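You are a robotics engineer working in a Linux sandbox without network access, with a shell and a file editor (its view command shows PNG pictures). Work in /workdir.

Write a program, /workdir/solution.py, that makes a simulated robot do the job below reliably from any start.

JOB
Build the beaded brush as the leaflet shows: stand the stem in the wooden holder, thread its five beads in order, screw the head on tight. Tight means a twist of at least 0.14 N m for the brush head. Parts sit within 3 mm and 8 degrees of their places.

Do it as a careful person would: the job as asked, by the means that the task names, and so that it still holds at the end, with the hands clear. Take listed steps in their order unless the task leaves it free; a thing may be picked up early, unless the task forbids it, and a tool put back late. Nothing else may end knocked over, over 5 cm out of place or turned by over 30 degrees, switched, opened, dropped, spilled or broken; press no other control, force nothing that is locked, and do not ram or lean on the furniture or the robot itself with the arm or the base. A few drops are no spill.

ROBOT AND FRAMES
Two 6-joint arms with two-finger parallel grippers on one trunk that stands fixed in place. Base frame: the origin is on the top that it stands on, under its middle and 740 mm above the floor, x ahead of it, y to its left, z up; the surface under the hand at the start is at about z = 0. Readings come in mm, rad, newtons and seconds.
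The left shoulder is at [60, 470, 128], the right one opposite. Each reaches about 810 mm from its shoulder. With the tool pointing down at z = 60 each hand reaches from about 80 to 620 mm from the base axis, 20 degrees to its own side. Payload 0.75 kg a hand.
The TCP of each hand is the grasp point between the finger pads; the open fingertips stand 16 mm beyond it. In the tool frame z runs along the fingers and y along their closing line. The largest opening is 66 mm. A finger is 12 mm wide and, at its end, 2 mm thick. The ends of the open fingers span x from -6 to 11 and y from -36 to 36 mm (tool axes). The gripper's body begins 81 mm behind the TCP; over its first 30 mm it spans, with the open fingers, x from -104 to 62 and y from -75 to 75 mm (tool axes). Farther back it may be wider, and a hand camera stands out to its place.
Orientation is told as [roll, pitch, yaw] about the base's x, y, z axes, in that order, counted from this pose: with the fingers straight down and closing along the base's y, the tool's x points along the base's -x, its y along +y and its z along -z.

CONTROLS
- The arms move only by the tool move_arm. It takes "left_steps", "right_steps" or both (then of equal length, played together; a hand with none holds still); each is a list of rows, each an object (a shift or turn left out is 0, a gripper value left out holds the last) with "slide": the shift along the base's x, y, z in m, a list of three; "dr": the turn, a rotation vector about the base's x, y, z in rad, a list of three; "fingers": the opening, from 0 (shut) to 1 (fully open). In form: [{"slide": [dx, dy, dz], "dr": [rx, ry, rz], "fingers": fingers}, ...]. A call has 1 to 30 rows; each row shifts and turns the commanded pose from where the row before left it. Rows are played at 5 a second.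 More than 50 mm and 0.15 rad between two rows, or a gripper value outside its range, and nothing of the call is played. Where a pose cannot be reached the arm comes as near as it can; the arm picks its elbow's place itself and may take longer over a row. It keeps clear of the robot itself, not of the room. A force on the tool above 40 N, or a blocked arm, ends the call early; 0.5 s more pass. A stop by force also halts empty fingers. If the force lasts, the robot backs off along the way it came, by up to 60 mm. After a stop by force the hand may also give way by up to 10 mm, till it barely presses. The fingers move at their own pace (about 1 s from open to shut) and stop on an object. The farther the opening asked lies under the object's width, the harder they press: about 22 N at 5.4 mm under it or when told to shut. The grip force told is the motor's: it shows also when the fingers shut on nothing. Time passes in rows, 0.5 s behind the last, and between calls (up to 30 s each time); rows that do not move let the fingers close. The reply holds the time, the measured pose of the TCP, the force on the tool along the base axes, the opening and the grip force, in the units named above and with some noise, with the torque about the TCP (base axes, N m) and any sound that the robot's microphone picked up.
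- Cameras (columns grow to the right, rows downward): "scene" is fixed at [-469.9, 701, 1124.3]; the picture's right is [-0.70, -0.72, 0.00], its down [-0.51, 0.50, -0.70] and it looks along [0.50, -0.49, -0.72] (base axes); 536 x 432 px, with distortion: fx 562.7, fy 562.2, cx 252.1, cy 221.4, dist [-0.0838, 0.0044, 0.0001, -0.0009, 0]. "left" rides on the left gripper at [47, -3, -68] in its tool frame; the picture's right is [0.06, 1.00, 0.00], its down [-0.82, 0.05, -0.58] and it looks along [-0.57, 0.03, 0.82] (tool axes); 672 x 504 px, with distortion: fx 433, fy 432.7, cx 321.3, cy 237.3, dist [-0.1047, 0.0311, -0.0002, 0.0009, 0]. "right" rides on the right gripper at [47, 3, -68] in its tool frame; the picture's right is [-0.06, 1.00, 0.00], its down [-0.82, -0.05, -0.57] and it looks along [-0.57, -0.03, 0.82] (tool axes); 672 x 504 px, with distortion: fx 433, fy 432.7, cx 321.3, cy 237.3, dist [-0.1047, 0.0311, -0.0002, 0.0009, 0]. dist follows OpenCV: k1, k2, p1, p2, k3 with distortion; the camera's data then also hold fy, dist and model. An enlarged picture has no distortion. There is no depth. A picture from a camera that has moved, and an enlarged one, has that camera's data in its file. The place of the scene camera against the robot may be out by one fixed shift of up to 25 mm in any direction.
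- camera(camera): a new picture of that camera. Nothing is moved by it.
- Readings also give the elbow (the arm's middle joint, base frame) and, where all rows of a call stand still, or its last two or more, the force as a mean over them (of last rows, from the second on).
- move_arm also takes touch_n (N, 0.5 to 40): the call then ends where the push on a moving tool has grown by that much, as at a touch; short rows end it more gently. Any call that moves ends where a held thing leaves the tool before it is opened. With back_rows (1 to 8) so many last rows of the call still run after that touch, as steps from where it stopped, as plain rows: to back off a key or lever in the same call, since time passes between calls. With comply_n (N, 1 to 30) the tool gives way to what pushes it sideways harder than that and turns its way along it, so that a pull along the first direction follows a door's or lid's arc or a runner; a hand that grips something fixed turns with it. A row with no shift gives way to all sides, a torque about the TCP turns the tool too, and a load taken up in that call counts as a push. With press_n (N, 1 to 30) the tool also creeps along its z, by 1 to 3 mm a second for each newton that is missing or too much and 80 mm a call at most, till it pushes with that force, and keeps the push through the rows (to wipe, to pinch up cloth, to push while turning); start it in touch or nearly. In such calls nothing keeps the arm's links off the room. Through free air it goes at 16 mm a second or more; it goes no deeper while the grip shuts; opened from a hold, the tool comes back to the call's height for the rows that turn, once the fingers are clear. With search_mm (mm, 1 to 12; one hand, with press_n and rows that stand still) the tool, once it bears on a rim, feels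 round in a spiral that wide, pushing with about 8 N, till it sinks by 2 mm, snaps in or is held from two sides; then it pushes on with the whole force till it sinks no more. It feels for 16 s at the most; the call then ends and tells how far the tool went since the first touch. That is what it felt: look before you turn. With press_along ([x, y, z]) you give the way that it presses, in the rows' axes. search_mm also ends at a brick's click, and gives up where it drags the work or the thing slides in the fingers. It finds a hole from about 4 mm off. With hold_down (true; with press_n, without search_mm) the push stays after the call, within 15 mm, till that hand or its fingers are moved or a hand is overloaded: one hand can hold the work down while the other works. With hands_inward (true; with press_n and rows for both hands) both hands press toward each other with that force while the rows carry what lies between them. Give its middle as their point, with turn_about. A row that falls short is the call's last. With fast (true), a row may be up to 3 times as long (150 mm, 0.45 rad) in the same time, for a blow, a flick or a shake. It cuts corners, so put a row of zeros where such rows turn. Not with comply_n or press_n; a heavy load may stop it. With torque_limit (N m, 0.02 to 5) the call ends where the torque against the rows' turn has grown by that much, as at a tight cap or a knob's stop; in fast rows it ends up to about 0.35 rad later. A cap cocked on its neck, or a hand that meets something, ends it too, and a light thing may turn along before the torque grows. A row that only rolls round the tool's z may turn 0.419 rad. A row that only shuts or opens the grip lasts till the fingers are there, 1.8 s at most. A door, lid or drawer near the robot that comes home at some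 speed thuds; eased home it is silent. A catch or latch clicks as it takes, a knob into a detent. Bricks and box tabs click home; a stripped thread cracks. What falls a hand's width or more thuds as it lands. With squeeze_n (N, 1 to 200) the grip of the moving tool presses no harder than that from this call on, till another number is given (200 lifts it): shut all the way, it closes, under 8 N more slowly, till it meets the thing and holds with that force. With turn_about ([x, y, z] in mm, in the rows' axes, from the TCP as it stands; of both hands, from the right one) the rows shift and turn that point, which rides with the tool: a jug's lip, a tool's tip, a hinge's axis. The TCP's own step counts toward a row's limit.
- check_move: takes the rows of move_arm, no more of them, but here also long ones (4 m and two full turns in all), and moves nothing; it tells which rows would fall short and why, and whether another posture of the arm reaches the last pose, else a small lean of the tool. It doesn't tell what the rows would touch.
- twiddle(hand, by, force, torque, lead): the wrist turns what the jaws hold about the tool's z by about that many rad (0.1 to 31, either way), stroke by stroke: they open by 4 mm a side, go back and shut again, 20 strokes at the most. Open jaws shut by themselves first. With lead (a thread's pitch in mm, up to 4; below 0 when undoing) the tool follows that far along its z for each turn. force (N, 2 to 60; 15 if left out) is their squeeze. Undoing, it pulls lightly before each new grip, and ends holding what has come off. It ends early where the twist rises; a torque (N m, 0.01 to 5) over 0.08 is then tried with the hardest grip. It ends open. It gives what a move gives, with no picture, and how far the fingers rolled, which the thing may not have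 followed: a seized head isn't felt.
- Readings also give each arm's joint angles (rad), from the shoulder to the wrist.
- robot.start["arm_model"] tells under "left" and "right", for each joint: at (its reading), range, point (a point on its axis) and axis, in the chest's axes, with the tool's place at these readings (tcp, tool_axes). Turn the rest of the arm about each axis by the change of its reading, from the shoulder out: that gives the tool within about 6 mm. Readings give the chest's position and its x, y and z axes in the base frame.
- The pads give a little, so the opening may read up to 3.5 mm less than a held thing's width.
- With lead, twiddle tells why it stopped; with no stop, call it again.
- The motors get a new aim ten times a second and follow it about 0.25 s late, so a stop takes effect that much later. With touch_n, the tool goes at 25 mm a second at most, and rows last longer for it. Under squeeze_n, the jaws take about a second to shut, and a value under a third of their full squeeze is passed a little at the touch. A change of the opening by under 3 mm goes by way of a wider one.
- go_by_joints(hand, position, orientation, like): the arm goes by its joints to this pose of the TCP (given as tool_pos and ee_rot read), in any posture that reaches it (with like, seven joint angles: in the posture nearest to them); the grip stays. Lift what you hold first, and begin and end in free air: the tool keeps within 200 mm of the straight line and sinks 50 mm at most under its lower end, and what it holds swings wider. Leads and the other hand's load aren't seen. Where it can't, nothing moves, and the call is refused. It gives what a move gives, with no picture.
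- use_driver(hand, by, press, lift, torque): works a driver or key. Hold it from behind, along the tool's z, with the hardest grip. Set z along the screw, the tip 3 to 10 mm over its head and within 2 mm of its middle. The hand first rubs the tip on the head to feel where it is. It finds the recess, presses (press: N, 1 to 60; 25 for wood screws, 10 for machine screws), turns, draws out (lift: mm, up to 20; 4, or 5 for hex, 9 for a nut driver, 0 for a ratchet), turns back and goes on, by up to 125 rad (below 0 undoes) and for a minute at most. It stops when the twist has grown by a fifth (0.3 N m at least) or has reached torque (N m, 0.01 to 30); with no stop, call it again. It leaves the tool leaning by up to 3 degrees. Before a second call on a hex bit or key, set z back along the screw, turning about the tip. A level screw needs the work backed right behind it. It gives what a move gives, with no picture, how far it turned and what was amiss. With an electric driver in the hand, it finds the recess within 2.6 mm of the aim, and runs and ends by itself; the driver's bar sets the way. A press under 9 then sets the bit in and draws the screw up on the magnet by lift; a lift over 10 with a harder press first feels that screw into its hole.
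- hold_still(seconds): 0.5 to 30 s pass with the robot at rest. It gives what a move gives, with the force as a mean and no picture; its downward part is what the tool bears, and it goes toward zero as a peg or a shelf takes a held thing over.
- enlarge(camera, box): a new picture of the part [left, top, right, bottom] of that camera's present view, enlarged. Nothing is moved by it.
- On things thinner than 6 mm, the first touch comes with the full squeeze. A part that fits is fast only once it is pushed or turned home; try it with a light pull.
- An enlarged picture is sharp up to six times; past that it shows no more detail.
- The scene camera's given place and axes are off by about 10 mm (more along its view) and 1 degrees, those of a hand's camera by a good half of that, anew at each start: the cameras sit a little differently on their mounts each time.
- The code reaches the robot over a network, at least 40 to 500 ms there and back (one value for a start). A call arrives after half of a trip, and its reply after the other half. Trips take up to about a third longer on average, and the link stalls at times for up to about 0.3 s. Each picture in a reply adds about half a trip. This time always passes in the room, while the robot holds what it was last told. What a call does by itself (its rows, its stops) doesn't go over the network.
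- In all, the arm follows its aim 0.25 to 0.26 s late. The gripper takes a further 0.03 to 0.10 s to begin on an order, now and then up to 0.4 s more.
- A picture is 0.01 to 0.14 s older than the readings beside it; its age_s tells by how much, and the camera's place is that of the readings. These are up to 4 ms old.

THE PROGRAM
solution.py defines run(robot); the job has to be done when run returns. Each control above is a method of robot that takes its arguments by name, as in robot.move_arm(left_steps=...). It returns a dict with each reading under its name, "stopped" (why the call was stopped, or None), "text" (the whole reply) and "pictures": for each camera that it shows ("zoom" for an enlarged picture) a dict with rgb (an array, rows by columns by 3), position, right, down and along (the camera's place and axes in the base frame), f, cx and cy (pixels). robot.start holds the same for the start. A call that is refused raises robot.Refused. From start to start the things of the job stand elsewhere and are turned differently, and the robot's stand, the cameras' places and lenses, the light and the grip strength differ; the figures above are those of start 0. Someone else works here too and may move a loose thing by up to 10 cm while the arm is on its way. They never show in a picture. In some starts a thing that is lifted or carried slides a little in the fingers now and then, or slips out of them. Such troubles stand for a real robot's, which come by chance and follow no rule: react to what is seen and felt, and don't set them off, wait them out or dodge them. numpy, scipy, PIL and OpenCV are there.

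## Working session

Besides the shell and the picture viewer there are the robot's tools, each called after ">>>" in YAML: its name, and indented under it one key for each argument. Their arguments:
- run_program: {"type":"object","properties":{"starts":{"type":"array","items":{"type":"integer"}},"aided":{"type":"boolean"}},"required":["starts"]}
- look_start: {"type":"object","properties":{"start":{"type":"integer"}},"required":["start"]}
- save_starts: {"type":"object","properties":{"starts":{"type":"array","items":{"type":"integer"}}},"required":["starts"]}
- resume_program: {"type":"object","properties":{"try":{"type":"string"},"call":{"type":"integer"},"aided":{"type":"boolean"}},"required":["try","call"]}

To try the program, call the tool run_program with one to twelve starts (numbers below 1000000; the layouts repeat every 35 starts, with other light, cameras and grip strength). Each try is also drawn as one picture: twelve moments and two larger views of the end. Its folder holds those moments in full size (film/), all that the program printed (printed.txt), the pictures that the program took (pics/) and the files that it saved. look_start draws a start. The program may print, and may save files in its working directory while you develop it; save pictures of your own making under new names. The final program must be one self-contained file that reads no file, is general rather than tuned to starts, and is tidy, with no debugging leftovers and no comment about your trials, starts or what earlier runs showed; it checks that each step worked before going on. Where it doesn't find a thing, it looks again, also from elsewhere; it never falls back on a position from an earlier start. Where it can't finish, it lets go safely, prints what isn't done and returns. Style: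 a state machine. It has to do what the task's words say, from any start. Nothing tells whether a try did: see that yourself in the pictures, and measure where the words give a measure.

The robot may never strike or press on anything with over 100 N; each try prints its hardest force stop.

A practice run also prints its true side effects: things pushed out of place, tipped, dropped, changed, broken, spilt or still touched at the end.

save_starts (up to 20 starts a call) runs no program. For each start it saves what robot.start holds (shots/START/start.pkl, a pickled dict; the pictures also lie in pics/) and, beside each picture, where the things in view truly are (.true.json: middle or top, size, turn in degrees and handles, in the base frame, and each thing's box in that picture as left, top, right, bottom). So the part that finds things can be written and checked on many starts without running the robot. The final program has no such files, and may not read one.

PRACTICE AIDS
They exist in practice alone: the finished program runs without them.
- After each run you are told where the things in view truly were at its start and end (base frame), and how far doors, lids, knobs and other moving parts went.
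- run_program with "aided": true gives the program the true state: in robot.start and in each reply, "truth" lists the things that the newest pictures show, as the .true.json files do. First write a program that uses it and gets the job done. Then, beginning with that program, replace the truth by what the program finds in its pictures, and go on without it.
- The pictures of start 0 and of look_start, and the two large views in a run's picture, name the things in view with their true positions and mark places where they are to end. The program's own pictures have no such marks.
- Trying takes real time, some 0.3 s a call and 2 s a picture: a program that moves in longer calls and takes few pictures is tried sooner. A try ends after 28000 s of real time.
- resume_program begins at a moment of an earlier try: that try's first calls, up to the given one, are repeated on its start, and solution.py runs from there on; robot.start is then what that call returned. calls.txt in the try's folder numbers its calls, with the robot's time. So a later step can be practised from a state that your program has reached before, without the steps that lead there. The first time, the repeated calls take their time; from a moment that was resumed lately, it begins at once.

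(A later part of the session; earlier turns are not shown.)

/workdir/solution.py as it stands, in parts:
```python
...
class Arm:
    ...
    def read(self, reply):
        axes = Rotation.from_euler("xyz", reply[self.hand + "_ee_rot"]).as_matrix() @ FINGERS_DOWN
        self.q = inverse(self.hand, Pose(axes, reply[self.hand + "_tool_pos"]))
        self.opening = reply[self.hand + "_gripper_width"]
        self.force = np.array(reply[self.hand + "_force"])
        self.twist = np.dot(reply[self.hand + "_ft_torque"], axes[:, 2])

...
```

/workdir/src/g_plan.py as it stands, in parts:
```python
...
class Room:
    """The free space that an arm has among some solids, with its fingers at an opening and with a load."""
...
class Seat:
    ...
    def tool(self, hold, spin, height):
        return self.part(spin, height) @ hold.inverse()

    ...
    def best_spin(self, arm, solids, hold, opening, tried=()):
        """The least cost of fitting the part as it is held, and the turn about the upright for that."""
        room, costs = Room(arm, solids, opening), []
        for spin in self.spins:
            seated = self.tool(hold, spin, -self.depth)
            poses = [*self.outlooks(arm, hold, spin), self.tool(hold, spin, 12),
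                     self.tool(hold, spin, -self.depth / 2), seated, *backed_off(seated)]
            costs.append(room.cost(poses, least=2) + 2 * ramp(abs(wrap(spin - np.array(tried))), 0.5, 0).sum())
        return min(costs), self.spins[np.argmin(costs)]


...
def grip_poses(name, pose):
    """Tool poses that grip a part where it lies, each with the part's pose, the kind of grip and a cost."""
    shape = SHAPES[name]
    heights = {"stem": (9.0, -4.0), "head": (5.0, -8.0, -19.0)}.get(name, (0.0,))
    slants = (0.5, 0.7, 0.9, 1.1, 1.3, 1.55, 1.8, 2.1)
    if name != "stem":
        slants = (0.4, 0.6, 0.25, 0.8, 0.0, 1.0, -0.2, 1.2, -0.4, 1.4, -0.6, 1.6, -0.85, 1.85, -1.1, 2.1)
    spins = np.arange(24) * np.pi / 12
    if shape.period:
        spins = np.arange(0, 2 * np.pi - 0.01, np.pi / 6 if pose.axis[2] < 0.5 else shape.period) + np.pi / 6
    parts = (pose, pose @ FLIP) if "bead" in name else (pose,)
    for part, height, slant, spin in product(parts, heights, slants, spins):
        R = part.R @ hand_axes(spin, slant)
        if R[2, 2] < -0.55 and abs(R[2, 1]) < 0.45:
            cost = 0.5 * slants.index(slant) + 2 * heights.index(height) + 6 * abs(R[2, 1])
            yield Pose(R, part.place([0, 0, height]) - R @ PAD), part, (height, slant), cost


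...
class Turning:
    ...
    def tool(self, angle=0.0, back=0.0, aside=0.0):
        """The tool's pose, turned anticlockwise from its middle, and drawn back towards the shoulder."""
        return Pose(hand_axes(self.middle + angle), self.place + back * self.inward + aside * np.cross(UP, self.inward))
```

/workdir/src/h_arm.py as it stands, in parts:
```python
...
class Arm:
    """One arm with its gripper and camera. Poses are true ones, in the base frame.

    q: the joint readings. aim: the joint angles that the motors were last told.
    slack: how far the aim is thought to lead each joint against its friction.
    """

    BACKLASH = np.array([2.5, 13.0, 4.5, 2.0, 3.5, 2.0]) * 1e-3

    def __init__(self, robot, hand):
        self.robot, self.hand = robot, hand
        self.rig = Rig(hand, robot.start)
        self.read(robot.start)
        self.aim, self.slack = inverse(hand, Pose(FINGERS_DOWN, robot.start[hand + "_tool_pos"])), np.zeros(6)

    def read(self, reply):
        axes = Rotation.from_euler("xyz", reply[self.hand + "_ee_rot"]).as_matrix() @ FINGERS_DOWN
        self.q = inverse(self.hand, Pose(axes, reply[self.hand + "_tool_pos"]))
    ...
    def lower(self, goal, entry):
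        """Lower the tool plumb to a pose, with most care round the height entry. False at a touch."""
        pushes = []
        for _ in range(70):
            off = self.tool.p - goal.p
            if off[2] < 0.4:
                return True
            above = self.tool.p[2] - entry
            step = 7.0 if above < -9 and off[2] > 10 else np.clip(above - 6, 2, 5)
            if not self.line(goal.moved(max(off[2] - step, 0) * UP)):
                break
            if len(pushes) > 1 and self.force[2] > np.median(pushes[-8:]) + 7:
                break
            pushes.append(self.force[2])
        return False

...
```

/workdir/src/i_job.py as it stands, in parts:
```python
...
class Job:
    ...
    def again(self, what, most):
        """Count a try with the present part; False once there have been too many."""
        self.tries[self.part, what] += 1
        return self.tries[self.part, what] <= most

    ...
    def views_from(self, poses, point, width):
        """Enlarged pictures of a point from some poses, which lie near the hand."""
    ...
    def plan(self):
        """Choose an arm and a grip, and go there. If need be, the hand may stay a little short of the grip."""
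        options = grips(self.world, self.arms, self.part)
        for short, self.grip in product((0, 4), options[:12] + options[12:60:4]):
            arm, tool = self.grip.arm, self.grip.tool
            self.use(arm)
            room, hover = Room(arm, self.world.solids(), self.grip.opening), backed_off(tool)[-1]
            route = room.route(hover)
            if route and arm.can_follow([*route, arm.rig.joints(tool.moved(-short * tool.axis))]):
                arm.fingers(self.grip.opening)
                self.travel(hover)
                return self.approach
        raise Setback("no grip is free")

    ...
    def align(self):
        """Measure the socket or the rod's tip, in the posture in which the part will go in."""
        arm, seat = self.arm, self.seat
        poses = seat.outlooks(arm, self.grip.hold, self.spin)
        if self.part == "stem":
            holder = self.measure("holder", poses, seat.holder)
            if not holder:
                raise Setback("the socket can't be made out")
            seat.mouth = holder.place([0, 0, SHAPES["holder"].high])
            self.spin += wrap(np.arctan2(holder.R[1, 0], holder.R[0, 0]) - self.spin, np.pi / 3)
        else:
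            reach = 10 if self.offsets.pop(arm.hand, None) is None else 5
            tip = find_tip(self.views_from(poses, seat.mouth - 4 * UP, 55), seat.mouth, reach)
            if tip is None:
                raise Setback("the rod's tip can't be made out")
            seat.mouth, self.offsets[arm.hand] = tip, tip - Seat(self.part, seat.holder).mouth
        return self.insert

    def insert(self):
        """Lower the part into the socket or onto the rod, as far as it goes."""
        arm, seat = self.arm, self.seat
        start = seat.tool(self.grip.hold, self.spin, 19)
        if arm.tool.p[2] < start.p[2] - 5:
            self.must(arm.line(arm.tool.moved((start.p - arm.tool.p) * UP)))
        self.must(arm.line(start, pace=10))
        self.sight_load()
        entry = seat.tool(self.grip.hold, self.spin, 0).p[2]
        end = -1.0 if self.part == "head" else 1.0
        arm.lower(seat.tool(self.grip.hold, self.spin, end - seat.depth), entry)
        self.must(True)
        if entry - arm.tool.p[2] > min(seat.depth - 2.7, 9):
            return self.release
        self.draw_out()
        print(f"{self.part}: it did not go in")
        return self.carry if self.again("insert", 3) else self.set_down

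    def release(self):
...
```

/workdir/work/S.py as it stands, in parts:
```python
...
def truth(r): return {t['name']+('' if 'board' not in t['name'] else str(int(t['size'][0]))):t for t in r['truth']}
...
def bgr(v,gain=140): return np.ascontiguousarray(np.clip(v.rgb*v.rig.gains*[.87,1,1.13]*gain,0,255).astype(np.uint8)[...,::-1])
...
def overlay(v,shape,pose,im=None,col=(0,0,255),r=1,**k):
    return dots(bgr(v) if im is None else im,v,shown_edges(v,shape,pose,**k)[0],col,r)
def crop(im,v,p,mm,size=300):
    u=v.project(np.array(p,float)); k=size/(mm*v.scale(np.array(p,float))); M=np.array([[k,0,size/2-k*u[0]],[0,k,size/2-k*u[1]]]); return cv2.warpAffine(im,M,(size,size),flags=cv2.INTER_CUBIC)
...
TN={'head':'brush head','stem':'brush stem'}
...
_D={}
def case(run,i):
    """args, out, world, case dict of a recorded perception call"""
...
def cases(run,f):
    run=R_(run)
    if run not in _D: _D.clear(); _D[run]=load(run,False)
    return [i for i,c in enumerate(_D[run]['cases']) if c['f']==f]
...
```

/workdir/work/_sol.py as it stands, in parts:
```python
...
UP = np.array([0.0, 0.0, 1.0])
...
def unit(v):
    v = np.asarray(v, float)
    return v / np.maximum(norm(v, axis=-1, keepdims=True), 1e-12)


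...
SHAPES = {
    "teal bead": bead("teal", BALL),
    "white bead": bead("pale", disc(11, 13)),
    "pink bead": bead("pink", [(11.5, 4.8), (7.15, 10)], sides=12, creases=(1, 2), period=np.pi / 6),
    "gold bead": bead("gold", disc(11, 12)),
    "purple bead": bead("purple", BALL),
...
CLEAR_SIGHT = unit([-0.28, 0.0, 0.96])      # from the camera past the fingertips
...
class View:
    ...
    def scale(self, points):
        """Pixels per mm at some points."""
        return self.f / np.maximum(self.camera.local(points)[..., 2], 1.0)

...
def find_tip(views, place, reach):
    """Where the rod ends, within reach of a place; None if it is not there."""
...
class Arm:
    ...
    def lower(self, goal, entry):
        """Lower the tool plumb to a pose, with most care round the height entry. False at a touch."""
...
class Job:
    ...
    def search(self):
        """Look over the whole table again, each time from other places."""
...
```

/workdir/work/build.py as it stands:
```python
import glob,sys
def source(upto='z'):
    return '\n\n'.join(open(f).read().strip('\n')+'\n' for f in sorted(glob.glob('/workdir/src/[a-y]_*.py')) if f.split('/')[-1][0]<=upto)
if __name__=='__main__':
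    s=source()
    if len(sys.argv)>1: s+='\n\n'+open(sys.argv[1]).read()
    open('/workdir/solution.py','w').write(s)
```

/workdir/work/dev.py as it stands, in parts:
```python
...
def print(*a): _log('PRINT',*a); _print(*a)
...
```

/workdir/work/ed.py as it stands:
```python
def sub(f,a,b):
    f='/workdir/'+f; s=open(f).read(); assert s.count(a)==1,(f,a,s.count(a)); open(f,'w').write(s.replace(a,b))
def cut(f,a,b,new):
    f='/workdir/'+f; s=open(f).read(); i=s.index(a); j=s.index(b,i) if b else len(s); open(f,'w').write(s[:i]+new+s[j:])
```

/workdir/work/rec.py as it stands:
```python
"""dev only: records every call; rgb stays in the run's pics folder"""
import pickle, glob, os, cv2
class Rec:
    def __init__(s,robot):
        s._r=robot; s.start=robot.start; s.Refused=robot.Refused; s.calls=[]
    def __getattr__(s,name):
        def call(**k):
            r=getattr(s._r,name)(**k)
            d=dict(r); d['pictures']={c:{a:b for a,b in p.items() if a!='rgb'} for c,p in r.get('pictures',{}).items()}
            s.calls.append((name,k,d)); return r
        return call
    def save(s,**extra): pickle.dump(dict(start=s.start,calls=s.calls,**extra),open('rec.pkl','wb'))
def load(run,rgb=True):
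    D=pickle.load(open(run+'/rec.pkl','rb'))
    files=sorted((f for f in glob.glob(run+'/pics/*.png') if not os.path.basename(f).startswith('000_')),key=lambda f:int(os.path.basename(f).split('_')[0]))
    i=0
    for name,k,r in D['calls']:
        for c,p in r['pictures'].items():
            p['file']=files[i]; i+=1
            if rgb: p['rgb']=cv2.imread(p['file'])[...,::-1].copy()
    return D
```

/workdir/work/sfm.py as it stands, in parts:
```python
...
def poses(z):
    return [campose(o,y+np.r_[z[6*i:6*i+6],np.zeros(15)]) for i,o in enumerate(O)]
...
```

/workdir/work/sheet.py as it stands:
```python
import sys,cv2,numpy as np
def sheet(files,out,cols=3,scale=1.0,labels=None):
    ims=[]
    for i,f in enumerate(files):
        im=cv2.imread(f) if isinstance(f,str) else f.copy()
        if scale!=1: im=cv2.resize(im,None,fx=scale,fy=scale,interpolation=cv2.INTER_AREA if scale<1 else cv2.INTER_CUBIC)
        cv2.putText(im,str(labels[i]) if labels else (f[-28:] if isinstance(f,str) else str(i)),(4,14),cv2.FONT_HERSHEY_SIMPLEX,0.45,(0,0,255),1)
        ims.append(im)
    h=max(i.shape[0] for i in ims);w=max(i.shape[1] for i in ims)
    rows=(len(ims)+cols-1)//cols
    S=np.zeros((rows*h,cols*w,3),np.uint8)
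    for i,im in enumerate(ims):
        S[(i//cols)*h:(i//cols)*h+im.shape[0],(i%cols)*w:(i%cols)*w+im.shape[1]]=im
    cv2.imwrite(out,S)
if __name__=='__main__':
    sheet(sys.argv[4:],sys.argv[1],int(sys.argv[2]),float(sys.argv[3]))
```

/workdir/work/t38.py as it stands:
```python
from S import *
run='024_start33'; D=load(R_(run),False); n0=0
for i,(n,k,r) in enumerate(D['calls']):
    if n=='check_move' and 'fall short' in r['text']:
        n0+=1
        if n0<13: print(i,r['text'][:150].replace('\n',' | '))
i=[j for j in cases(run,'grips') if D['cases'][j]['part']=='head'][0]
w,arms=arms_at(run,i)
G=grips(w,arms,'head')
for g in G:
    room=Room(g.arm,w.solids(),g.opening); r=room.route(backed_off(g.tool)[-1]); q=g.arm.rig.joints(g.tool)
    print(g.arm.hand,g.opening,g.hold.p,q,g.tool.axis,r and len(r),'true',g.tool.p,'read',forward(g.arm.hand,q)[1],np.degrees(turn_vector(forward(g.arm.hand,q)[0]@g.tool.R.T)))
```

```bash
cd /workdir/work; export OMP_NUM_THREADS=1 OPENBLAS_NUM_THREADS=1; python3 - <<'E'
from ed import *
sub('src/h_arm.py','''        pushes = []
        for _ in range(70):
            off = self.tool.p - goal.p
''','''        pushes = [self.FRICTION]
        for _ in range(70):
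            off = self.tool.p - goal.p
''')
sub('src/h_arm.py','''            if len(pushes) > 1 and self.force[2] > np.median(pushes[-8:]) + 7:
                break
            pushes.append(self.force[2])
''','''            if self.tool.p[2] - goal.p[2] < off[2] - 1.2:
                pushes.append(self.force[2])
            if self.force[2] > np.median(pushes) + 7:
                break
''')
sub('src/h_arm.py','''    BACKLASH = np.array([2.5, 13.0, 4.5, 2.0, 3.5, 2.0]) * 1e-3
''','''    BACKLASH = np.array([2.5, 13.0, 4.5, 2.0, 3.5, 2.0]) * 1e-3
    FRICTION = 5.0      # N that the joints' friction reads as while the tool sinks
''')
sub('src/g_plan.py','''        room, costs = Room(arm, solids, opening), []
        for spin in self.spins:
''','''        room, costs = Room(arm, solids, opening), []
        if hold.axis @ CLEAR_SIGHT > -0.05:
            return np.inf, 0.0
        for spin in self.spins:
''')
sub('src/g_plan.py','''-0.6, 1.6, -0.85, 1.85, -1.1, 2.1)''','''-0.6, 1.6, -0.85, 1.85, -1.1, 2.1,
                  2.35, -2.1, -2.35)''')
sub('src/i_job.py','''        for short, self.grip in product((0, 4), options[:12] + options[12:60:4]):''','''        for short, self.grip in product((0, 4), options[:30] + options[30::3][:40]):''')
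sub('src/i_job.py','''        """Lower the part into the socket or onto the rod, as far as it goes."""
        arm, seat = self.arm, self.seat
        start = seat.tool(self.grip.hold, self.spin, 19)
''','''        """Lower the part into the socket or onto the rod. After a miss, aim farther or nearer than it looks."""
        arm, seat = self.arm, self.seat
        sight = unit(seat.tool(self.grip.hold, self.spin, 0).R @ CLEAR_SIGHT * [1, 1, 0])
        seat.mouth = seat.mouth + (0, 2.2, -2.2, 0)[self.tries[self.part, "insert"] % 4] * sight
        start = seat.tool(self.grip.hold, self.spin, 19)
''')
sub('src/i_job.py','''        return self.carry if self.again("insert", 3) else self.set_down
''','''        self.again("insert", 0)
        return self.carry if self.tries[self.part, "insert"] % 4 else self.set_down
''')
sub('src/i_job.py','''            reach = 10 if self.offsets.pop(arm.hand, None) is None else 5
            tip = find_tip(self.views_from(poses, seat.mouth - 4 * UP, 55), seat.mouth, reach)
''','''            views = self.views_from(poses, seat.mouth - 4 * UP, 55)
            tip = None if self.offsets.pop(arm.hand, None) is None else find_tip(views, seat.mouth, 5)
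            tip = find_tip(views, seat.mouth, 10) if tip is None else tip
''')
E
python3 t18.py 23 33 17 28; python3 t38.py | tail -22
```

```text
23 e3(head)  [175] r0.5/7 [174] l0.6/24 [60] r0.4/11 [98] r0.0/6 [343] l0.6/23 [79] r0.4/17 [244] r0.6/18 roll [5.6, 0.0] t10
33 e2(blac)  [201] r0.5/7 [362] l0.6/30 [141] r0.4/27 [387] l0.4/30 [390] l0.4/30 [179] r0.4/18 [136] lRELAY2.1/7 roll [5.6, 0.0] t8
17 e3(blac)  [120] r0.5/7 [151] r0.6/26 [130] r0.4/25 [59] r0.6/5 [120] r0.4/30 [292] r0.6/24 [305] r0.4/30 roll [5.6, 0.0] t10
28 e3(head)  [196] r0.5/7 [205] r0.6/24 [180] l0.4/22 [141] l0.4/15 [98] l0.4/30 [100] l0.4/15 [168] r1.0/30 roll [5.6, 0.0] t11
487 left hand would fall short: row 30 (row 30: the arm would meet the robot's body; short by 3.0 mm and 0.0 rad; no clear posture reaches the last pose f
490 right hand would fall short: row 28, 29, 30 (row 28: the arm would meet the robot's body; short by 6.0 mm and 0.0 rad; no clear posture reaches the la
left 35.0 [-12.06   0.18  20.18] [ 1.28  0.53  1.62  0.74  1.02 -1.37] [-0.51 -0.23 -0.83] 1 true [ 82.06 -13.65  24.34] read [ 85.49 -14.72  28.2 ] [-1.5   1.45  0.02]
right 35.0 [-12.06   0.18  20.18] [ 1.34  0.72  1.28  0.43  1.52 -2.78] [-0.51 -0.23 -0.83] 1 true [ 82.06 -13.65  24.34] read [ 80.78 -13.76  22.14] [-0.7  -2.03 -1.14]
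left 35.0 [-14.25   0.01  15.27] [ 1.36  0.59  1.44  0.45  1.18 -1.11] [-0.37 -0.04 -0.93] 1 true [ 80.27 -15.65  23.75] read [ 82.14 -15.51  26.64] [-1.    1.94 -0.33]
left 35.0 [-9.52  0.   23.35] [ 1.25  0.43  1.92  1.22  0.72 -1.99] [-0.47 -0.52 -0.71] 1 true [81.74 -9.88 23.27] read [ 87.94 -11.66  27.08] [-1.6   0.62  0.57]
right 35.0 [20.35 -0.03 19.69] [1.34 0.75 1.24 0.43 1.53 0.36] [-0.51 -0.23 -0.83] 1 true [85.9  -7.83 19.83] read [84.56 -7.89 17.64] [-0.7  -2.03 -1.15]
right 35.0 [-14.25   0.01  15.27] [ 1.38  0.55  1.52  0.37  1.2  -2.77] [-0.37 -0.04 -0.93] 1 true [ 80.27 -15.65  23.75] read [ 79.17 -15.43  22.56] [-0.29 -1.53 -1.22]
left 35.0 [20.35 -0.03 19.69] [1.27 0.53 1.65 0.75 1.01 1.75] [-0.51 -0.23 -0.83] 1 true [85.9  -7.83 19.83] read [89.36 -8.99 23.64] [-1.52  1.42  0.06]
left 35.0 [20.4   0.   19.59] [1.33 0.42 1.82 0.74 0.71 1.64] [-0.34 -0.38 -0.86] 1 true [84.63 -6.68 19.94] read [88.65 -7.08 22.47] [-1.02  1.06  0.12]
left 45.0 [-8.03  0.56 24.85] [ 1.21  0.52  1.77  1.09  0.96 -1.71] [-0.61 -0.4  -0.69] 1 true [ 83.65 -11.6   25.11] read [ 89.28 -13.79  29.8 ] [-1.95  0.92  0.52]
right 35.0 [20.4   0.   19.59] [1.41 0.82 1.07 0.25 1.69 0.58] [-0.34 -0.38 -0.86] 1 true [84.63 -6.68 19.94] read [83.37 -6.1  18.27] [-0.15 -2.32 -1.22]
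left 35.0 [-12.4    0.    19.59] [ 1.34  0.42  1.8   0.72  0.72 -1.47] [-0.34 -0.38 -0.86] 1 true [ 80.01 -11.8   24.  ] read [ 84.   -12.13  26.54] [-1.    1.08  0.09]
left 35.0 [-2.58  0.17 14.59] [ 1.3   0.55  1.59  0.74  1.02 -1.34] [-0.51 -0.23 -0.83] 1 true [ 74.68 -21.81  24.34] read [ 78.17 -22.84  28.22] [-1.46  1.47 -0.  ]
right 35.0 [-2.58  0.17 14.59] [ 1.35  0.68  1.34  0.43  1.49 -2.79] [-0.51 -0.23 -0.83] 1 true [ 74.68 -21.81  24.34] read [ 73.49 -22.01  22.14] [-0.68 -2.02 -1.1 ]
right 35.0 [-12.4    0.    19.59] [ 1.42  0.8   1.11  0.26  1.68 -2.56] [-0.34 -0.38 -0.86] 1 true [ 80.01 -11.8   24.  ] read [ 78.8  -11.25  22.32] [-0.14 -2.32 -1.21]
right 35.0 [10.87 -0.02 14.11] [1.35 0.71 1.3  0.43 1.5  0.35] [-0.51 -0.23 -0.83] 1 true [ 78.53 -16.    19.83] read [ 77.27 -16.15  17.64] [-0.69 -2.02 -1.11]
left 35.0 [10.87 -0.02 14.11] [1.29 0.55 1.62 0.74 1.01 1.77] [-0.51 -0.23 -0.83] 1 true [ 78.53 -16.    19.83] read [ 82.03 -17.11  23.67] [-1.48  1.44  0.04]
right 45.0 [-8.03  0.56 24.85] [ 1.32  0.91  1.    0.51  1.84 -2.75] [-0.61 -0.4  -0.69] 1 true [ 83.65 -11.6   25.11] read [ 81.6  -11.83  22.16] [-1.01 -2.47 -0.96]
left 35.0 [-1.11  0.22 16.21] [ 1.23  0.53  1.75  1.09  0.95 -1.69] [-0.61 -0.4  -0.69] 1 true [ 76.28 -19.77  23.82] read [ 81.95 -21.95  28.52] [-1.91  0.94  0.5 ]
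left 35.0 [-8.91 -0.23 23.96] [ 1.31  0.36  2.06  1.54  0.52 -2.44] [-0.34 -0.65 -0.69] 1 true [79.84 -8.16 23.82] read [87.11 -9.54 26.88] [-1.33  0.28  0.73]
right 35.0 [-1.11  0.22 16.21] [ 1.33  0.87  1.08  0.51  1.8  -2.77] [-0.61 -0.4  -0.69] 1 true [ 76.28 -19.77  23.82] read [ 74.38 -20.15  20.85] [-1.   -2.47 -0.9 ]
```

```bash
cd /workdir/work; python3 - <<'E'
from ed import *
sub('src/i_job.py','''        self.again("insert", 0)
''','''        self.tries[self.part, "insert"] += 1
''')
E
cd ..; python3 work/build.py work/dev.py; python3 -c "import ast;ast.parse(open('solution.py').read())"
```

```text
(no output)
```

>>> run_program:
  starts: [33,38,40,41,42,43]
  aided: true

```text
start 33: the program ran to its end; ended at 800 s after 645 calls; force stops 0; side effects: none; picture: runs/025_start33/film.png
truly, at the start (base frame, mm): brush stem middle [228.0, -294.0, 68.0], turned -91.0 degrees; teal bead middle [20.0, 224.0, 9.0], turned 30.0 degrees; white bead middle [259.0, -215.0, 7.0], turned 122.0 degrees; gold bead middle [194.0, 290.0, 6.0], turned -72.0 degrees; purple bead middle [271.0, 56.0, 9.0], turned 29.0 degrees; brush head middle [65.0, -28.0, 15.0], turned 138.0 degrees; leaflet middle [474.0, -88.0, 133.0], turned -98.0 degrees; parts board middle [170.0, 110.0, 9.0], turned -90.0 degrees; orange bead middle [195.0, 160.0, 19.0], turned -90.0 degrees; black bead middle [145.0, 135.0, 17.0], turned -90.0 degrees; parts board middle [227.0, -324.0, 12.0], turned -91.0 degrees
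truly, at the end (base frame, mm): brush stem middle [180.0, -100.0, 72.0], turned -151.0 degrees; teal bead middle [179.0, -100.0, 55.0], turned -40.0 degrees; white bead middle [180.0, -101.0, 70.0], turned -81.0 degrees; pink bead middle [179.0, -101.0, 87.0], turned -63.0 degrees; gold bead middle [179.0, -100.0, 103.0], turned -155.0 degrees; purple bead middle [180.0, -101.0, 118.0], turned -7.0 degrees; brush head middle [180.0, -100.0, 161.0], turned -76.0 degrees; parts board middle [226.0, -324.0, 12.0], turned -91.0 degrees; orange bead middle [195.0, 160.0, 19.0], turned -90.0 degrees; black bead middle [145.0, 135.0, 17.0], turned -90.0 degrees
The brush is built.

start 38: the program ran to its end; ended at 679 s after 566 calls; force stops 0; side effects: none; picture: runs/025_start38/film.png
truly, at the start (base frame, mm): brush stem middle [263.0, -244.0, 68.0], turned -93.0 degrees; teal bead middle [129.0, -157.0, 9.0], turned -94.0 degrees; white bead middle [124.0, 32.0, 7.0], turned 104.0 degrees; pink bead middle [351.0, 144.0, 10.0], turned 106.0 degrees; gold bead middle [149.0, 144.0, 6.0], turned -180.0 degrees; purple bead middle [91.0, -135.0, 9.0], turned 1.0 degrees; brush head middle [339.0, -37.0, 35.0], turned -104.0 degrees; orange bead middle [295.0, 160.0, 19.0], turned -90.0 degrees; parts board middle [270.0, 110.0, 9.0], turned -90.0 degrees; leaflet middle [508.0, -92.0, 133.0], turned -85.0 degrees; parts board middle [262.0, -274.0, 12.0], turned -93.0 degrees; black bead middle [245.0, 135.0, 17.0], turned -90.0 degrees
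truly, at the end (base frame, mm): brush stem middle [280.0, -100.0, 72.0], turned -92.0 degrees; teal bead middle [280.0, -100.0, 55.0], turned -140.0 degrees; white bead middle [280.0, -100.0, 70.0], turned 45.0 degrees; pink bead middle [280.0, -100.0, 87.0], turned 41.0 degrees; gold bead middle [280.0, -100.0, 103.0], turned 151.0 degrees; purple bead middle [279.0, -100.0, 118.0], turned -103.0 degrees; brush head middle [280.0, -100.0, 161.0], turned 108.0 degrees; parts board middle [261.0, -274.0, 12.0], turned -92.0 degrees; orange bead middle [295.0, 160.0, 19.0], turned -90.0 degrees; black bead middle [245.0, 135.0, 17.0], turned -90.0 degrees
The brush is built.

start 40: the program ran to its end; ended at 652 s after 563 calls; force stops 0; side effects: none; picture: runs/025_start40/film.png
truly, at the start (base frame, mm): brush stem middle [268.0, -230.0, 68.0], turned -89.0 degrees; teal bead middle [226.0, -134.0, 9.0], turned -90.0 degrees; white bead middle [337.0, 55.0, 7.0], turned 116.0 degrees; pink bead middle [337.0, 114.0, 10.0], turned 62.0 degrees; gold bead middle [316.0, 177.0, 6.0], turned 35.0 degrees; purple bead middle [341.0, -17.0, 9.0], turned 175.0 degrees; brush head middle [167.0, -332.0, 35.0], turned 81.0 degrees; leaflet middle [477.0, -79.0, 133.0], turned -91.0 degrees; parts board middle [220.0, 160.0, 9.0], turned -90.0 degrees; orange bead middle [245.0, 210.0, 19.0], turned -90.0 degrees; black bead middle [195.0, 185.0, 17.0], turned -90.0 degrees; parts board middle [268.0, -260.0, 12.0], turned -89.0 degrees
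truly, at the end (base frame, mm): brush stem middle [230.0, -50.0, 72.0], turned 87.0 degrees; teal bead middle [230.0, -51.0, 55.0], turned -136.0 degrees; white bead middle [230.0, -50.0, 70.0], turned -141.0 degrees; pink bead middle [230.0, -50.0, 87.0], turned 27.0 degrees; gold bead middle [230.0, -50.0, 103.0], turned -54.0 degrees; purple bead middle [230.0, -50.0, 118.0], turned 154.0 degrees; brush head middle [230.0, -50.0, 161.0], turned 110.0 degrees; parts board middle [268.0, -261.0, 12.0], turned -88.0 degrees; orange bead middle [245.0, 210.0, 19.0], turned -90.0 degrees; black bead middle [195.0, 185.0, 17.0], turned -90.0 degrees; parts board middle [220.0, 160.0, 9.0], turned -90.0 degrees
The brush is built.

start 41: the program ran to its end; ended at 730 s after 546 calls; force stops 0; side effects: none; picture: runs/025_start41/film.png
truly, at the start (base frame, mm): brush stem middle [162.0, -207.0, 68.0], turned -101.0 degrees; teal bead middle [173.0, -51.0, 9.0], turned 31.0 degrees; white bead middle [286.0, -13.0, 17.0], turned -77.0 degrees; pink bead middle [71.0, 44.0, 10.0], turned -36.0 degrees; gold bead middle [357.0, -52.0, 6.0], turned -40.0 degrees; purple bead middle [63.0, 203.0, 9.0], turned 107.0 degrees; brush head middle [333.0, -364.0, 35.0], turned 23.0 degrees; parts board middle [156.0, -237.0, 12.0], turned -101.0 degrees; leaflet middle [491.0, -53.0, 133.0], turned -89.0 degrees; orange bead middle [285.0, 131.0, 19.0], turned -87.0 degrees
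truly, at the end (base frame, mm): brush stem middle [280.0, -100.0, 72.0], turned 29.0 degrees; teal bead middle [280.0, -100.0, 55.0], turned 11.0 degrees; white bead middle [280.0, -100.0, 70.0], turned -71.0 degrees; pink bead middle [281.0, -100.0, 87.0], turned 177.0 degrees; gold bead middle [280.0, -100.0, 103.0], turned -52.0 degrees; purple bead middle [280.0, -101.0, 118.0], turned 16.0 degrees; brush head middle [280.0, -100.0, 161.0], turned 59.0 degrees; parts board middle [156.0, -237.0, 12.0], turned -101.0 degrees; orange bead middle [285.0, 131.0, 19.0], turned -87.0 degrees
The brush is built.

start 42: the program ran to its end; ended at 852 s after 684 calls; force stops 0; side effects: none; picture: runs/025_start42/film.png
truly, at the start (base frame, mm): brush stem middle [63.0, -144.0, 68.0], turned -54.0 degrees; teal bead middle [209.0, 328.0, 9.0], turned -40.0 degrees; white bead middle [148.0, 5.0, 7.0], turned 25.0 degrees; pink bead middle [247.0, 28.0, 10.0], turned -45.0 degrees; gold bead middle [424.0, 133.0, 6.0], turned 173.0 degrees; purple bead middle [314.0, -81.0, 9.0], turned -173.0 degrees; brush head middle [333.0, 37.0, 35.0], turned -173.0 degrees; leaflet middle [512.0, -126.0, 133.0], turned -104.0 degrees; orange bead middle [245.0, 210.0, 19.0], turned -90.0 degrees; parts board middle [80.0, -168.0, 12.0], turned -54.0 degrees; parts board middle [220.0, 160.0, 9.0], turned -90.0 degrees; black bead middle [195.0, 185.0, 17.0], turned -90.0 degrees
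truly, at the end (base frame, mm): brush stem middle [230.0, -50.0, 72.0], turned -33.0 degrees; teal bead middle [230.0, -50.0, 55.0], turned -154.0 degrees; white bead middle [230.0, -50.0, 70.0], turned 33.0 degrees; pink bead middle [230.0, -50.0, 87.0], turned -66.0 degrees; gold bead middle [230.0, -50.0, 103.0], turned 86.0 degrees; purple bead middle [230.0, -50.0, 118.0], turned 176.0 degrees; brush head middle [230.0, -50.0, 161.0], turned 129.0 degrees; orange bead middle [245.0, 210.0, 19.0], turned -90.0 degrees; black bead middle [195.0, 185.0, 17.0], turned -90.0 degrees; parts board middle [220.0, 160.0, 9.0], turned -90.0 degrees; parts board middle [80.0, -168.0, 12.0], turned -54.0 degrees
teal bead: looking again
The brush is built.

start 43: the program ran to its end; ended at 648 s after 563 calls; force stops 0; side effects: none; picture: runs/025_start43/film.png
truly, at the start (base frame, mm): brush stem middle [197.0, -296.0, 68.0], turned -93.0 degrees; teal bead middle [116.0, -122.0, 9.0], turned 148.0 degrees; white bead middle [257.0, -197.0, 7.0], turned -75.0 degrees; pink bead middle [186.0, 279.0, 10.0], turned -29.0 degrees; gold bead middle [248.0, -33.0, 6.0], turned 140.0 degrees; purple bead middle [304.0, 17.0, 9.0], turned -126.0 degrees; brush head middle [159.0, -176.0, 35.0], turned 59.0 degrees; parts board middle [196.0, -326.0, 12.0], turned -93.0 degrees; leaflet middle [469.0, -69.0, 133.0], turned -99.0 degrees; orange bead middle [195.0, 160.0, 19.0], turned -90.0 degrees
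truly, at the end (base frame, mm): brush stem middle [180.0, -100.0, 72.0], turned 91.0 degrees; teal bead middle [180.0, -101.0, 55.0], turned -163.0 degrees; white bead middle [180.0, -100.0, 70.0], turned 11.0 degrees; pink bead middle [181.0, -101.0, 87.0], turned 29.0 degrees; gold bead middle [180.0, -101.0, 103.0], turned 134.0 degrees; purple bead middle [180.0, -101.0, 118.0], turned -84.0 degrees; brush head middle [180.0, -100.0, 161.0], turned -2.0 degrees; parts board middle [194.0, -326.0, 12.0], turned -92.0 degrees; orange bead middle [195.0, 160.0, 19.0], turned -90.0 degrees; black bead middle [145.0, 135.0, 17.0], turned -90.0 degrees
The brush is built.
```

```bash
cd /workdir/work; cat moves.py | head -40; cat > an.py <<'E'
import sys,glob,re,pickle
import numpy as np
for run in [r for a in sys.argv[1:] for r in sorted(glob.glob('/workdir/runs/'+a))]:
    print('==',run.split('/')[-1]); part=''
    try: L=open(run+'/log.txt').read().split('\n')
    except Exception as e: print(e); continue
    for l in L:
        m=re.match(r'^([A-Z_]+) \[(.*?)\] call (\d+)',l)
        if m: part=m.group(2)+' c'+m.group(3); st=m.group(1)
        flag=any(k in l for k in ('RECOVER','SET_DOWN','SOUND','NONE','lower False','Traceback','Error')) or l.startswith('PRINT') and 'is built' not in l or ('STOP' in l and 'torque' not in l.lower())
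        if 'missing' in l and '[]' not in l: flag=True
        m=re.search(r'(find_load|sharpen|find_tip) #\d+ .*?d\[(.*?)\]',l)
        if m:
            d=np.linalg.norm([float(x) for x in m.group(2).split()])
            flag|=d>{'find_load':3.0,'sharpen':6,'find_tip':6}[m.group(1)]
            t=re.search(r'turn \[(.*?)\] share (.*)',l)
            if t: flag|=np.linalg.norm([float(x) for x in t.group(1).split()])>8 or float(t.group(2))<0.45
        if flag: print('  ',part,'|',l.strip()[:170])
E
python3 an.py '025*'
```

```text
from S import *
def moves(run,upto=10**9,thr=3):
    D=load(R_(run),False); last=truth(D['start']); 
    for i,(n,k,r) in enumerate(D['calls'][:upto]):
        if n=='move_arm':
            pos=r; 
            s=[l for l in r['text'].split('\n') if 'sound' in l or 'heard' in l]
            if s: print(i,s)
        if r['pictures'] and 'truth' in r:
            for a,t in truth(r).items():
                if a in last and (norm(np.array(t['centre'])-last[a]['centre'])>thr or abs(t.get('tilt',0)-last[a].get('tilt',0))>8):
                    yield i,a,last[a],t,pos
                last[a]=t
if __name__=='__main__':
    for i,a,p,t,pos in moves(sys.argv[1],int(sys.argv[2])):
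        print(i,'t %.0f'%pos['time_s'],a,p['centre'],p.get('tilt'),'->',t['centre'],t.get('tilt'),'R',np.round(pos['right_tool_pos']),'L',np.round(pos['left_tool_pos']))
== 025_start33
   stem right c83 | find_load #6 d[-0.  -0.   0.1] turn [-0.   0.3 -0.1] share 0.44
   teal bead left c128 | sharpen #12 teal bead NONE
   head left c495 | find_load #57 d[3.8 0.1 2.3] turn [ 0.2 15.9 -0. ] share 0.36
   head left c499 | SET_DOWN [head left] call 499 t 39
   head right c545 | find_load #61 d[ 0.2 -0.  -1.2] turn [ 0.  -1.1 -0.3] share 0.34
   head right c549 | find_load #62 d[ 0.2 -0.  -0.2] turn [ 0.   0.2 -0.2] share 0.38
   head right c558 | lower False 18:0.7/4 16:0.3/5 11:0.8/0 7:0.7/3 3:0.4/4 2:0.5/4 1:0.6/4 -1:0.2/3 -4:0.7/4 -5:0.7/8 -5:0.6/9 -6:0.8/10 -6:1.0/4 -6:0.7/5 -6:0.4/10 -6:0.5/11
== 025_start38
   teal bead right c146 | lower False 13:1.0/6 7:0.9/1 6:0.8/6 3:0.3/4 2:0.2/5 -2:0.8/3 -5:0.5/6 -5:0.4/5 -8:0.2/6 -9:0.4/5 -16:0.5/5 -23:1.4/4 -30:1.2/5 -38:0.9/5 -44:1.3/6 -50:1.0/5 -58:0.8/5 -6
   pink bead left c283 | find_load #30 d[2.  0.  4.8] turn [ 0.8 -0.2  1.3] share 0.65
   gold bead right c335 | sharpen #36 gold bead d[-2.   6.1 -5.1] tilt 0 edges 0.74
   head right c473 | find_load #53 d[ 2.8 -0.   5.1] turn [-0.1  0.3 -0.5] share 0.53
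   head right c485 | lower False 17:1.9/5 12:1.3/5 6:0.9/6 4:0.6/6 -1:0.6/4 -3:0.5/5 -3:0.6/5 -6:0.4/6 -6:0.7/10 -6:0.9/11 -6:0.2/11 -6:0.2/7 -6:0.5/3 -5:0.6/4 -5:0.6/13
== 025_start40
   stem right c75 | find_load #5 d[4.3 0.3 6.7] turn [-1.  -0.2  0.9] share 0.59
   head right c477 | find_load #54 d[ 0.4 -0.  -0.1] turn [-0.3 -0.2  0.3] share 0.41
== 025_start41
   head right c461 | find_load #53 d[ 0.2 -0.2 -0.8] turn [ 0.1 -0.2  0.2] share 0.39
== 025_start42
   stem right c79 | find_load #6 d[0.7 0.  1.2] turn [ 0.   0.1 -0. ] share 0.43
   teal bead left c124 | sharpen #12 teal bead d[ 1.8 -0.  -5.9] tilt 55 edges 0.67
   teal bead left c148 | lower False 17:1.2/-4 8:2.2/4 5:1.7/4 4:0.5/4 4:0.4/4 3:1.4/-2 1:0.5/4 1:0.3/6 -0:0.3/3 -0:0.1/0 -0:0.4/8 -0:0.9/8 -1:0.5/10 -12:3.5/0 -21:3.9/4 -28:2.5/4 -31:2.3/5 -38:1
   teal bead left c180 | sharpen #17 teal bead NONE
   teal bead left c185 | recognise #18 teal bead NONE
   teal bead right c197 | PRINT teal bead: looking again
   head left c594 | find_load #64 d[-0.   0.1 -0.1] turn [ 0.  -0.1 -0.2] share 0.43
   head left c602 | find_load #66 d[-0.  -0.   0.1] turn [-0.2 -0.  -0.4] share 0.42
== 025_start43
   stem right c92 | find_load #8 d[ 0.   0.  -0.1] turn [-0. -0. -0.] share 0.44
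```

```bash
cd /workdir/work; export OMP_NUM_THREADS=1 OPENBLAS_NUM_THREADS=1; grep -n "teal" -A3 ../runs/025_start42/log.txt | cut -c1-330 | head -80; python3 moves.py 025_start42 330 | grep teal; echo; grep -n "sharpen #12" -B8 -A12 ../runs/025_start33/log.txt | cut -c1-200;  python3 moves.py 025_start33 170 | grep teal
```

```text
28:INSPECT [teal bead right] call 107 t 12
29:    recognise #10 teal bead [207.  329.5   6.2] tilt 56 yaw -159 edges 0.58
30-    truth [209.0, 328.0, 9.0] tilt 0 yaw -40.0 open 66.0 twist -0.02
31:PLAN [teal bead left] call 119 t 14
32-    grips #11 87 left slant 0.60 open 39
33:APPROACH [teal bead left] call 124 t 14
34:    sharpen #12 teal bead d[ 1.8 -0.  -5.9] tilt 55 edges 0.67
35-    truth [209.0, 328.0, 9.0] tilt 0 yaw -40.0 open 39.0 twist 0.00
36:GRASP [teal bead left] call 136 t 14
37-    find_load #13 d[-0.4  0.2 -0.9] turn [ 0.1 -3.7 -0.2] share 0.46
38:CARRY [teal bead left] call 140 t 15
39-    find_load #14 d[ 0.1 -0.  -0.1] turn [-0.5 -0.   0.2] share 0.49
40:ALIGN [teal bead left] call 144 t 15
41-    find_tip #15 d[-1.6 -2.1 -3.4]
42:INSERT [teal bead left] call 148 t 15
43-    find_load #16 d[-0.1  0.   0.1] turn [ 0.7 -0.7 -0.2] share 0.48
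44-    lower False 17:1.2/-4 8:2.2/4 5:1.7/4 4:0.5/4 4:0.4/4 3:1.4/-2 1:0.5/4 1:0.3/6 -0:0.3/3 -0:0.1/0 -0:0.4/8 -0:0.9/8 -1:0.5/10 -12:3.5/0 -21:3.9/4 -28:2.5/4 -31:2.3/5 -38:1.5/2 -44:1.4/3 -51:0.7/6 -58:1.4/5 -66:2.3/7 -71:2.8/7 -78:3.5/5 -80:3.0/9 -81:3.4/8 -82:3.0/8 -83:2.6/9 -84:2.1/10 -84:1.8/16
45-    truth [231.0, -48.0, 168.0] tilt 51 yaw 48.0 open 17.8 twist -0.15
46:RELEASE [teal bead left] call 180 t 15
47:    sharpen #17 teal bead NONE
48-    truth [125.0, 112.0, 9.0] tilt 0 yaw -44.0 open 38.9 twist -0.01
49:INSPECT [teal bead left] call 185 t 15
50:    recognise #18 teal bead NONE
51-    truth [125.0, 112.0, 9.0] tilt 0 yaw -44.0 open 65.8 twist 0.01
52:SEARCH [teal bead right] call 197 t 17
53:PRINT teal bead: looking again
54-    take_stock #19 missing []
55:INSPECT [teal bead left] call 242 t 21
56:    recognise #20 teal bead [126.4 113.1   5.2] tilt 0 yaw 166 edges 0.64
57-    truth [125.0, 112.0, 9.0] tilt 0 yaw -44.0 open 65.8 twist -0.08
58:PLAN [teal bead left] call 252 t 23
59-    grips #21 221 left slant 0.60 open 39
60:APPROACH [teal bead left] call 256 t 24
61:    sharpen #22 teal bead d[ 0.1  0.9 -3.9] tilt 0 edges 0.67
62-    truth [125.0, 112.0, 9.0] tilt 0 yaw -44.0 open 39.0 twist 0.01
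63:GRASP [teal bead left] call 266 t 25
64-    find_load #23 d[-0.2  0.2 -0.7] turn [0.1 1.6 0.3] share 0.61
65:CARRY [teal bead left] call 270 t 25
66-    find_load #24 d[ 0.2  0.  -0.2] turn [ 0.2 -1.5 -0.2] share 0.59
67:ALIGN [teal bead left] call 273 t 25
68-    find_tip #25 d[ 0.9 -0.7  0.4]
69:INSERT [teal bead left] call 277 t 25
70-    find_load #26 d[ 0.1 -0.  -0.2] turn [-0.8 -0.5  0.5] share 0.61
71-    lower True 14:3.0/-2 9:0.9/-1 8:2.2/2 8:1.7/3 5:1.5/2 1:2.6/4 -1:1.2/4 -4:1.4/5 -3:0.8/3 -7:1.5/-3 -12:0.5/3 -19:2.0/4 -22:1.5/4 -29:1.2/4 -36:1.5/6 -44:1.6/5 -53:1.0/4 -58:2.2/5 -66:1.6/4 -73:1.9/4 -83:0.4/1 -87:1.0/4
72-    truth [228.0, -45.0, 157.0] tilt 1 yaw -150.0 open 19.3 twist 0.03
73:RELEASE [teal bead left] call 301 t 25
74:    sharpen #27 teal bead d[-0.2  0.5  0.3] tilt 0 edges 0.66
75-    truth [229.0, -50.0, 55.0] tilt 0 yaw -149.0 open 39.3 twist -0.01
76-INSPECT [white bead left] call 306 t 25
77-    recognise #28 white bead [150.    6.6   2.9] tilt 0 yaw -58 edges 0.46
139 t 182 teal bead [209.0, 328.0, 9.0] 0 -> [233.0, 319.0, 46.0] 5 R [ 212. -469.  294.] L [212. 316.  56.]
143 t 188 teal bead [233.0, 319.0, 46.0] 5 -> [271.0, -65.0, 130.0] 49 R [ 212. -469.  294.] L [267. -61. 148.]
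145 t 190 teal bead [271.0, -65.0, 130.0] 49 -> [209.0, -60.0, 166.0] 50 R [ 212. -469.  294.] L [204. -57. 183.]
147 t 191 teal bead [209.0, -60.0, 166.0] 50 -> [252.0, -27.0, 171.0] 51 R [ 212. -469.  294.] L [246. -24. 190.]
149 t 193 teal bead [252.0, -27.0, 171.0] 51 -> [231.0, -48.0, 168.0] 51 R [ 212. -469.  294.] L [226. -44. 186.]
182 t 224 teal bead [231.0, -48.0, 168.0] 51 -> [125.0, 112.0, 9.0] 0 R [ 212. -469.  294.] L [231. -39.  87.]
269 t 332 teal bead [125.0, 112.0, 9.0] 0 -> [129.0, 102.0, 41.0] 1 R [ 212. -468.  289.] L [122. 109.  43.]
272 t 337 teal bead [129.0, 102.0, 41.0] 1 -> [232.0, -7.0, 115.0] 21 R [ 212. -468.  289.] L [231. -11. 126.]
274 t 339 teal bead [232.0, -7.0, 115.0] 21 -> [234.0, -25.0, 167.0] 4 R [ 212. -468.  289.] L [235. -25. 180.]
276 t 340 teal bead [234.0, -25.0, 167.0] 4 -> [264.0, -62.0, 179.0] 3 R [ 212. -468.  289.] L [266. -61. 194.]
278 t 342 teal bead [264.0, -62.0, 179.0] 3 -> [228.0, -45.0, 157.0] 1 R [ 212. -468.  290.] L [231. -46. 171.]
303 t 365 teal bead [228.0, -45.0, 157.0] 1 -> [229.0, -50.0, 55.0] 0 R [ 212. -468.  290.] L [239. -40.  83.]

26-    sharpen #9 stem d[ 0.3 -0.4  0.4] tilt 0 edges 0.56
27-    truth [180.0, -100.0, 72.0] tilt 0 yaw -150.0 open 38.9 twist 0.04
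28-INSPECT [teal bead right] call 112 t 11
29-    recognise #10 teal bead [ 22.4 228.    7.5] tilt 0 yaw 165 edges 0.66
30-    truth [20.0, 224.0, 9.0] tilt 0 yaw 30.0 open 66.0 twist -0.02
31-PLAN [teal bead left] call 124 t 13
32-    grips #11 199 left slant 0.60 open 39
33-APPROACH [teal bead left] call 128 t 14
34:    sharpen #12 teal bead NONE
35-    truth [88.0, 157.0, 9.0] tilt 0 yaw 30.0 open 39.0 twist -0.06
36-INSPECT [teal bead left] call 133 t 14
37-    recognise #13 teal bead [ 91.1 160.1   7.6] tilt 3 yaw -94 edges 0.64
38-    recognise #14 teal bead [ 88.8 160.9   7.6] tilt 0 yaw -157 edges 0.66
39-    truth [88.0, 157.0, 9.0] tilt 0 yaw 30.0 open 66.0 twist 0.05
40-PLAN [teal bead left] call 153 t 18
41-    grips #15 201 left slant 0.60 open 39
42-APPROACH [teal bead left] call 157 t 19
43-    sharpen #16 teal bead d[ 0.6 -0.6 -1.3] tilt 0 edges 0.69
44-    truth [88.0, 157.0, 9.0] tilt 0 yaw 30.0 open 39.0 twist -0.00
45-GRASP [teal bead left] call 167 t 20
46-    find_load #17 d[ 0.1  0.2 -0.8] turn [-0.1  0.1 -0. ] share 0.66
129 t 159 teal bead [20.0, 224.0, 9.0] 0 -> [88.0, 157.0, 9.0] 0 R [ 224. -472.  294.] L [-10. 225.  62.]
```

```bash
cd /workdir/work; export OMP_NUM_THREADS=1 OPENBLAS_NUM_THREADS=1; cat > t50.py <<'E'
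from S import *
import _sol
run=sys.argv[1]; i=int(sys.argv[2])
(w,name,views),out,W,c=case(run,i)
T=views[0].truth[TN.get(name,name)]; print(T['centre'],T.get('tilt'),'prior',w.poses[name].p,'out',out and out.p)
ims=[]
for v in views: ims.append(crop(bgr(v),v,(out or w.poses[name]).p,45))
if out:
  for v in views: ims.append(crop(overlay(v,SHAPES[name],out,r=.5),v,out.p,45))
cv2.imwrite('/workdir/work/o.png',np.vstack([np.hstack(ims[:3]),np.hstack(ims[-3:])]))
for v in views:
    print(v.camera.p,v.scale(w.poses[name].p))
E
python3 t50.py 025_start42 10
```

```text
[209.0, 328.0, 9.0] 0 prior [205.25 328.61   9.  ] out [206.95 329.53   6.21]
[101.1  303.63 110.17] 2.944086289093918
[228.6  432.71 106.6 ] 2.9998428049261006
[179.42 226.6  107.62] 3.0059186182513584
```

View /workdir/work/o.png

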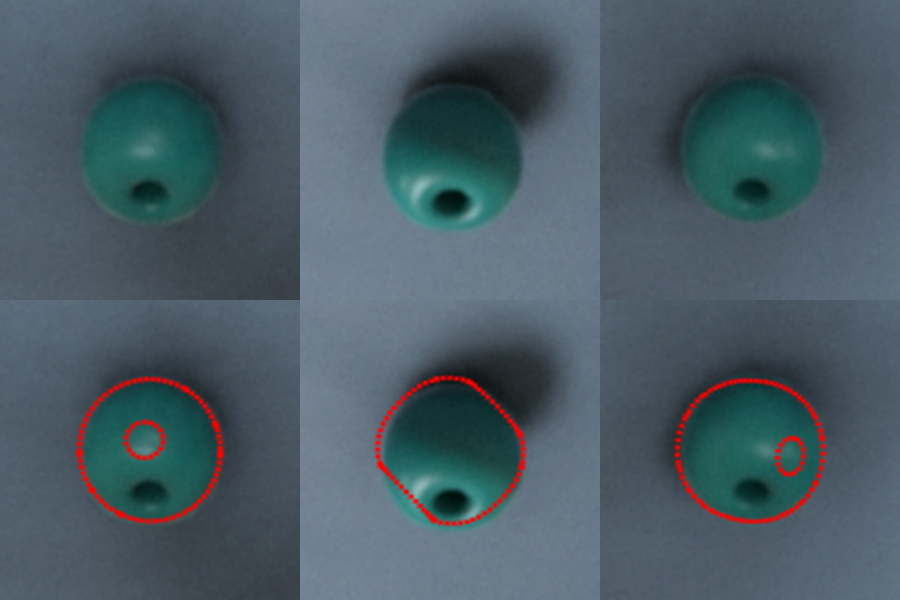

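```bash
cd /workdir/work; export OMP_NUM_THREADS=1 OPENBLAS_NUM_THREADS=1; cat > t51.py <<'E'
from S import *
import S
# collect bead cases (recognise / find_load / sharpen) into an index
idx=[]
for run in sorted(glob.glob('/workdir/runs/02[1-9]_*')):
    try: ii=cases(run,'recognise')
    except Exception as e: print(run,'skip'); continue
    D=S._D[run]
    for i in ii:
        c=D['cases'][i]; name=c['args'][1]
        r=D['calls'][c['call']-1][2]; T=truth(r).get(TN.get(name,name)) if 'truth' in r else None
        idx.append((run,i,name,T and T.get('tilt'),c['out'] and float(np.degrees(np.arccos(np.clip(c['out'][1][2,2],-1,1))))))
pickle.dump(idx,open('cache/idx.pkl','wb'))
print(len(idx))
for r in idx:
    if 'bead' in r[2] and (r[3] is None or r[4] is None or r[3]>3 or r[4]>6): print(r)
print(T)
E
python3 t51.py
```

```text
/workdir/runs/022_start0 skip
/workdir/runs/022_start1 skip
/workdir/runs/022_start11 skip
/workdir/runs/022_start23 skip
/workdir/runs/022_start27 skip
/workdir/runs/022_start28 skip
/workdir/runs/022_start30 skip
/workdir/runs/022_start33 skip
221
('/workdir/runs/021_start0', 34, 'gold bead', 41, 41.72981438390916)
('/workdir/runs/021_start0', 36, 'gold bead', 41, 41.31226616317605)
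('/workdir/runs/021_start0', 38, 'gold bead', 41, 41.20430689782604)
('/workdir/runs/021_start0', 41, 'gold bead', 41, 41.40721537381849)
('/workdir/runs/021_start0', 44, 'gold bead', 41, 42.58678952399673)
('/workdir/runs/021_start0', 47, 'gold bead', 41, 41.28648218505358)
('/workdir/runs/021_start0', 50, 'gold bead', 41, 42.827721237218)
('/workdir/runs/021_start0', 53, 'gold bead', 41, 41.11855806036172)
('/workdir/runs/021_start17', 26, 'pink bead', 90, 88.59003412959164)
('/workdir/runs/021_start2', 11, 'teal bead', 0, 20.682822804088033)
('/workdir/runs/021_start23', 26, 'pink bead', 180, 0.42001164961887544)
('/workdir/runs/021_start23', 38, 'pink bead', None, 0.21240719910701455)
('/workdir/runs/021_start23', 46, 'gold bead', 0, None)
('/workdir/runs/023_start0', 2, 'gold bead', 41, 43.437731481827164)
('/workdir/runs/023_start23', 28, 'pink bead', 180, 0.21670599861692727)
('/workdir/runs/024_start11', 19, 'white bead', 180, 6.104296634067396)
('/workdir/runs/025_start42', 10, 'teal bead', 0, 56.410061603726284)
('/workdir/runs/025_start42', 18, 'teal bead', 0, None)
{'name': 'brush head', 'centre': [159.0, -176.0, 35.0], 'size': [30.0, 30.0, 69.0], 'yaw': 59.0, 'tilt': 0, 'foot_top_z': [0.0, 69.0]}
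```

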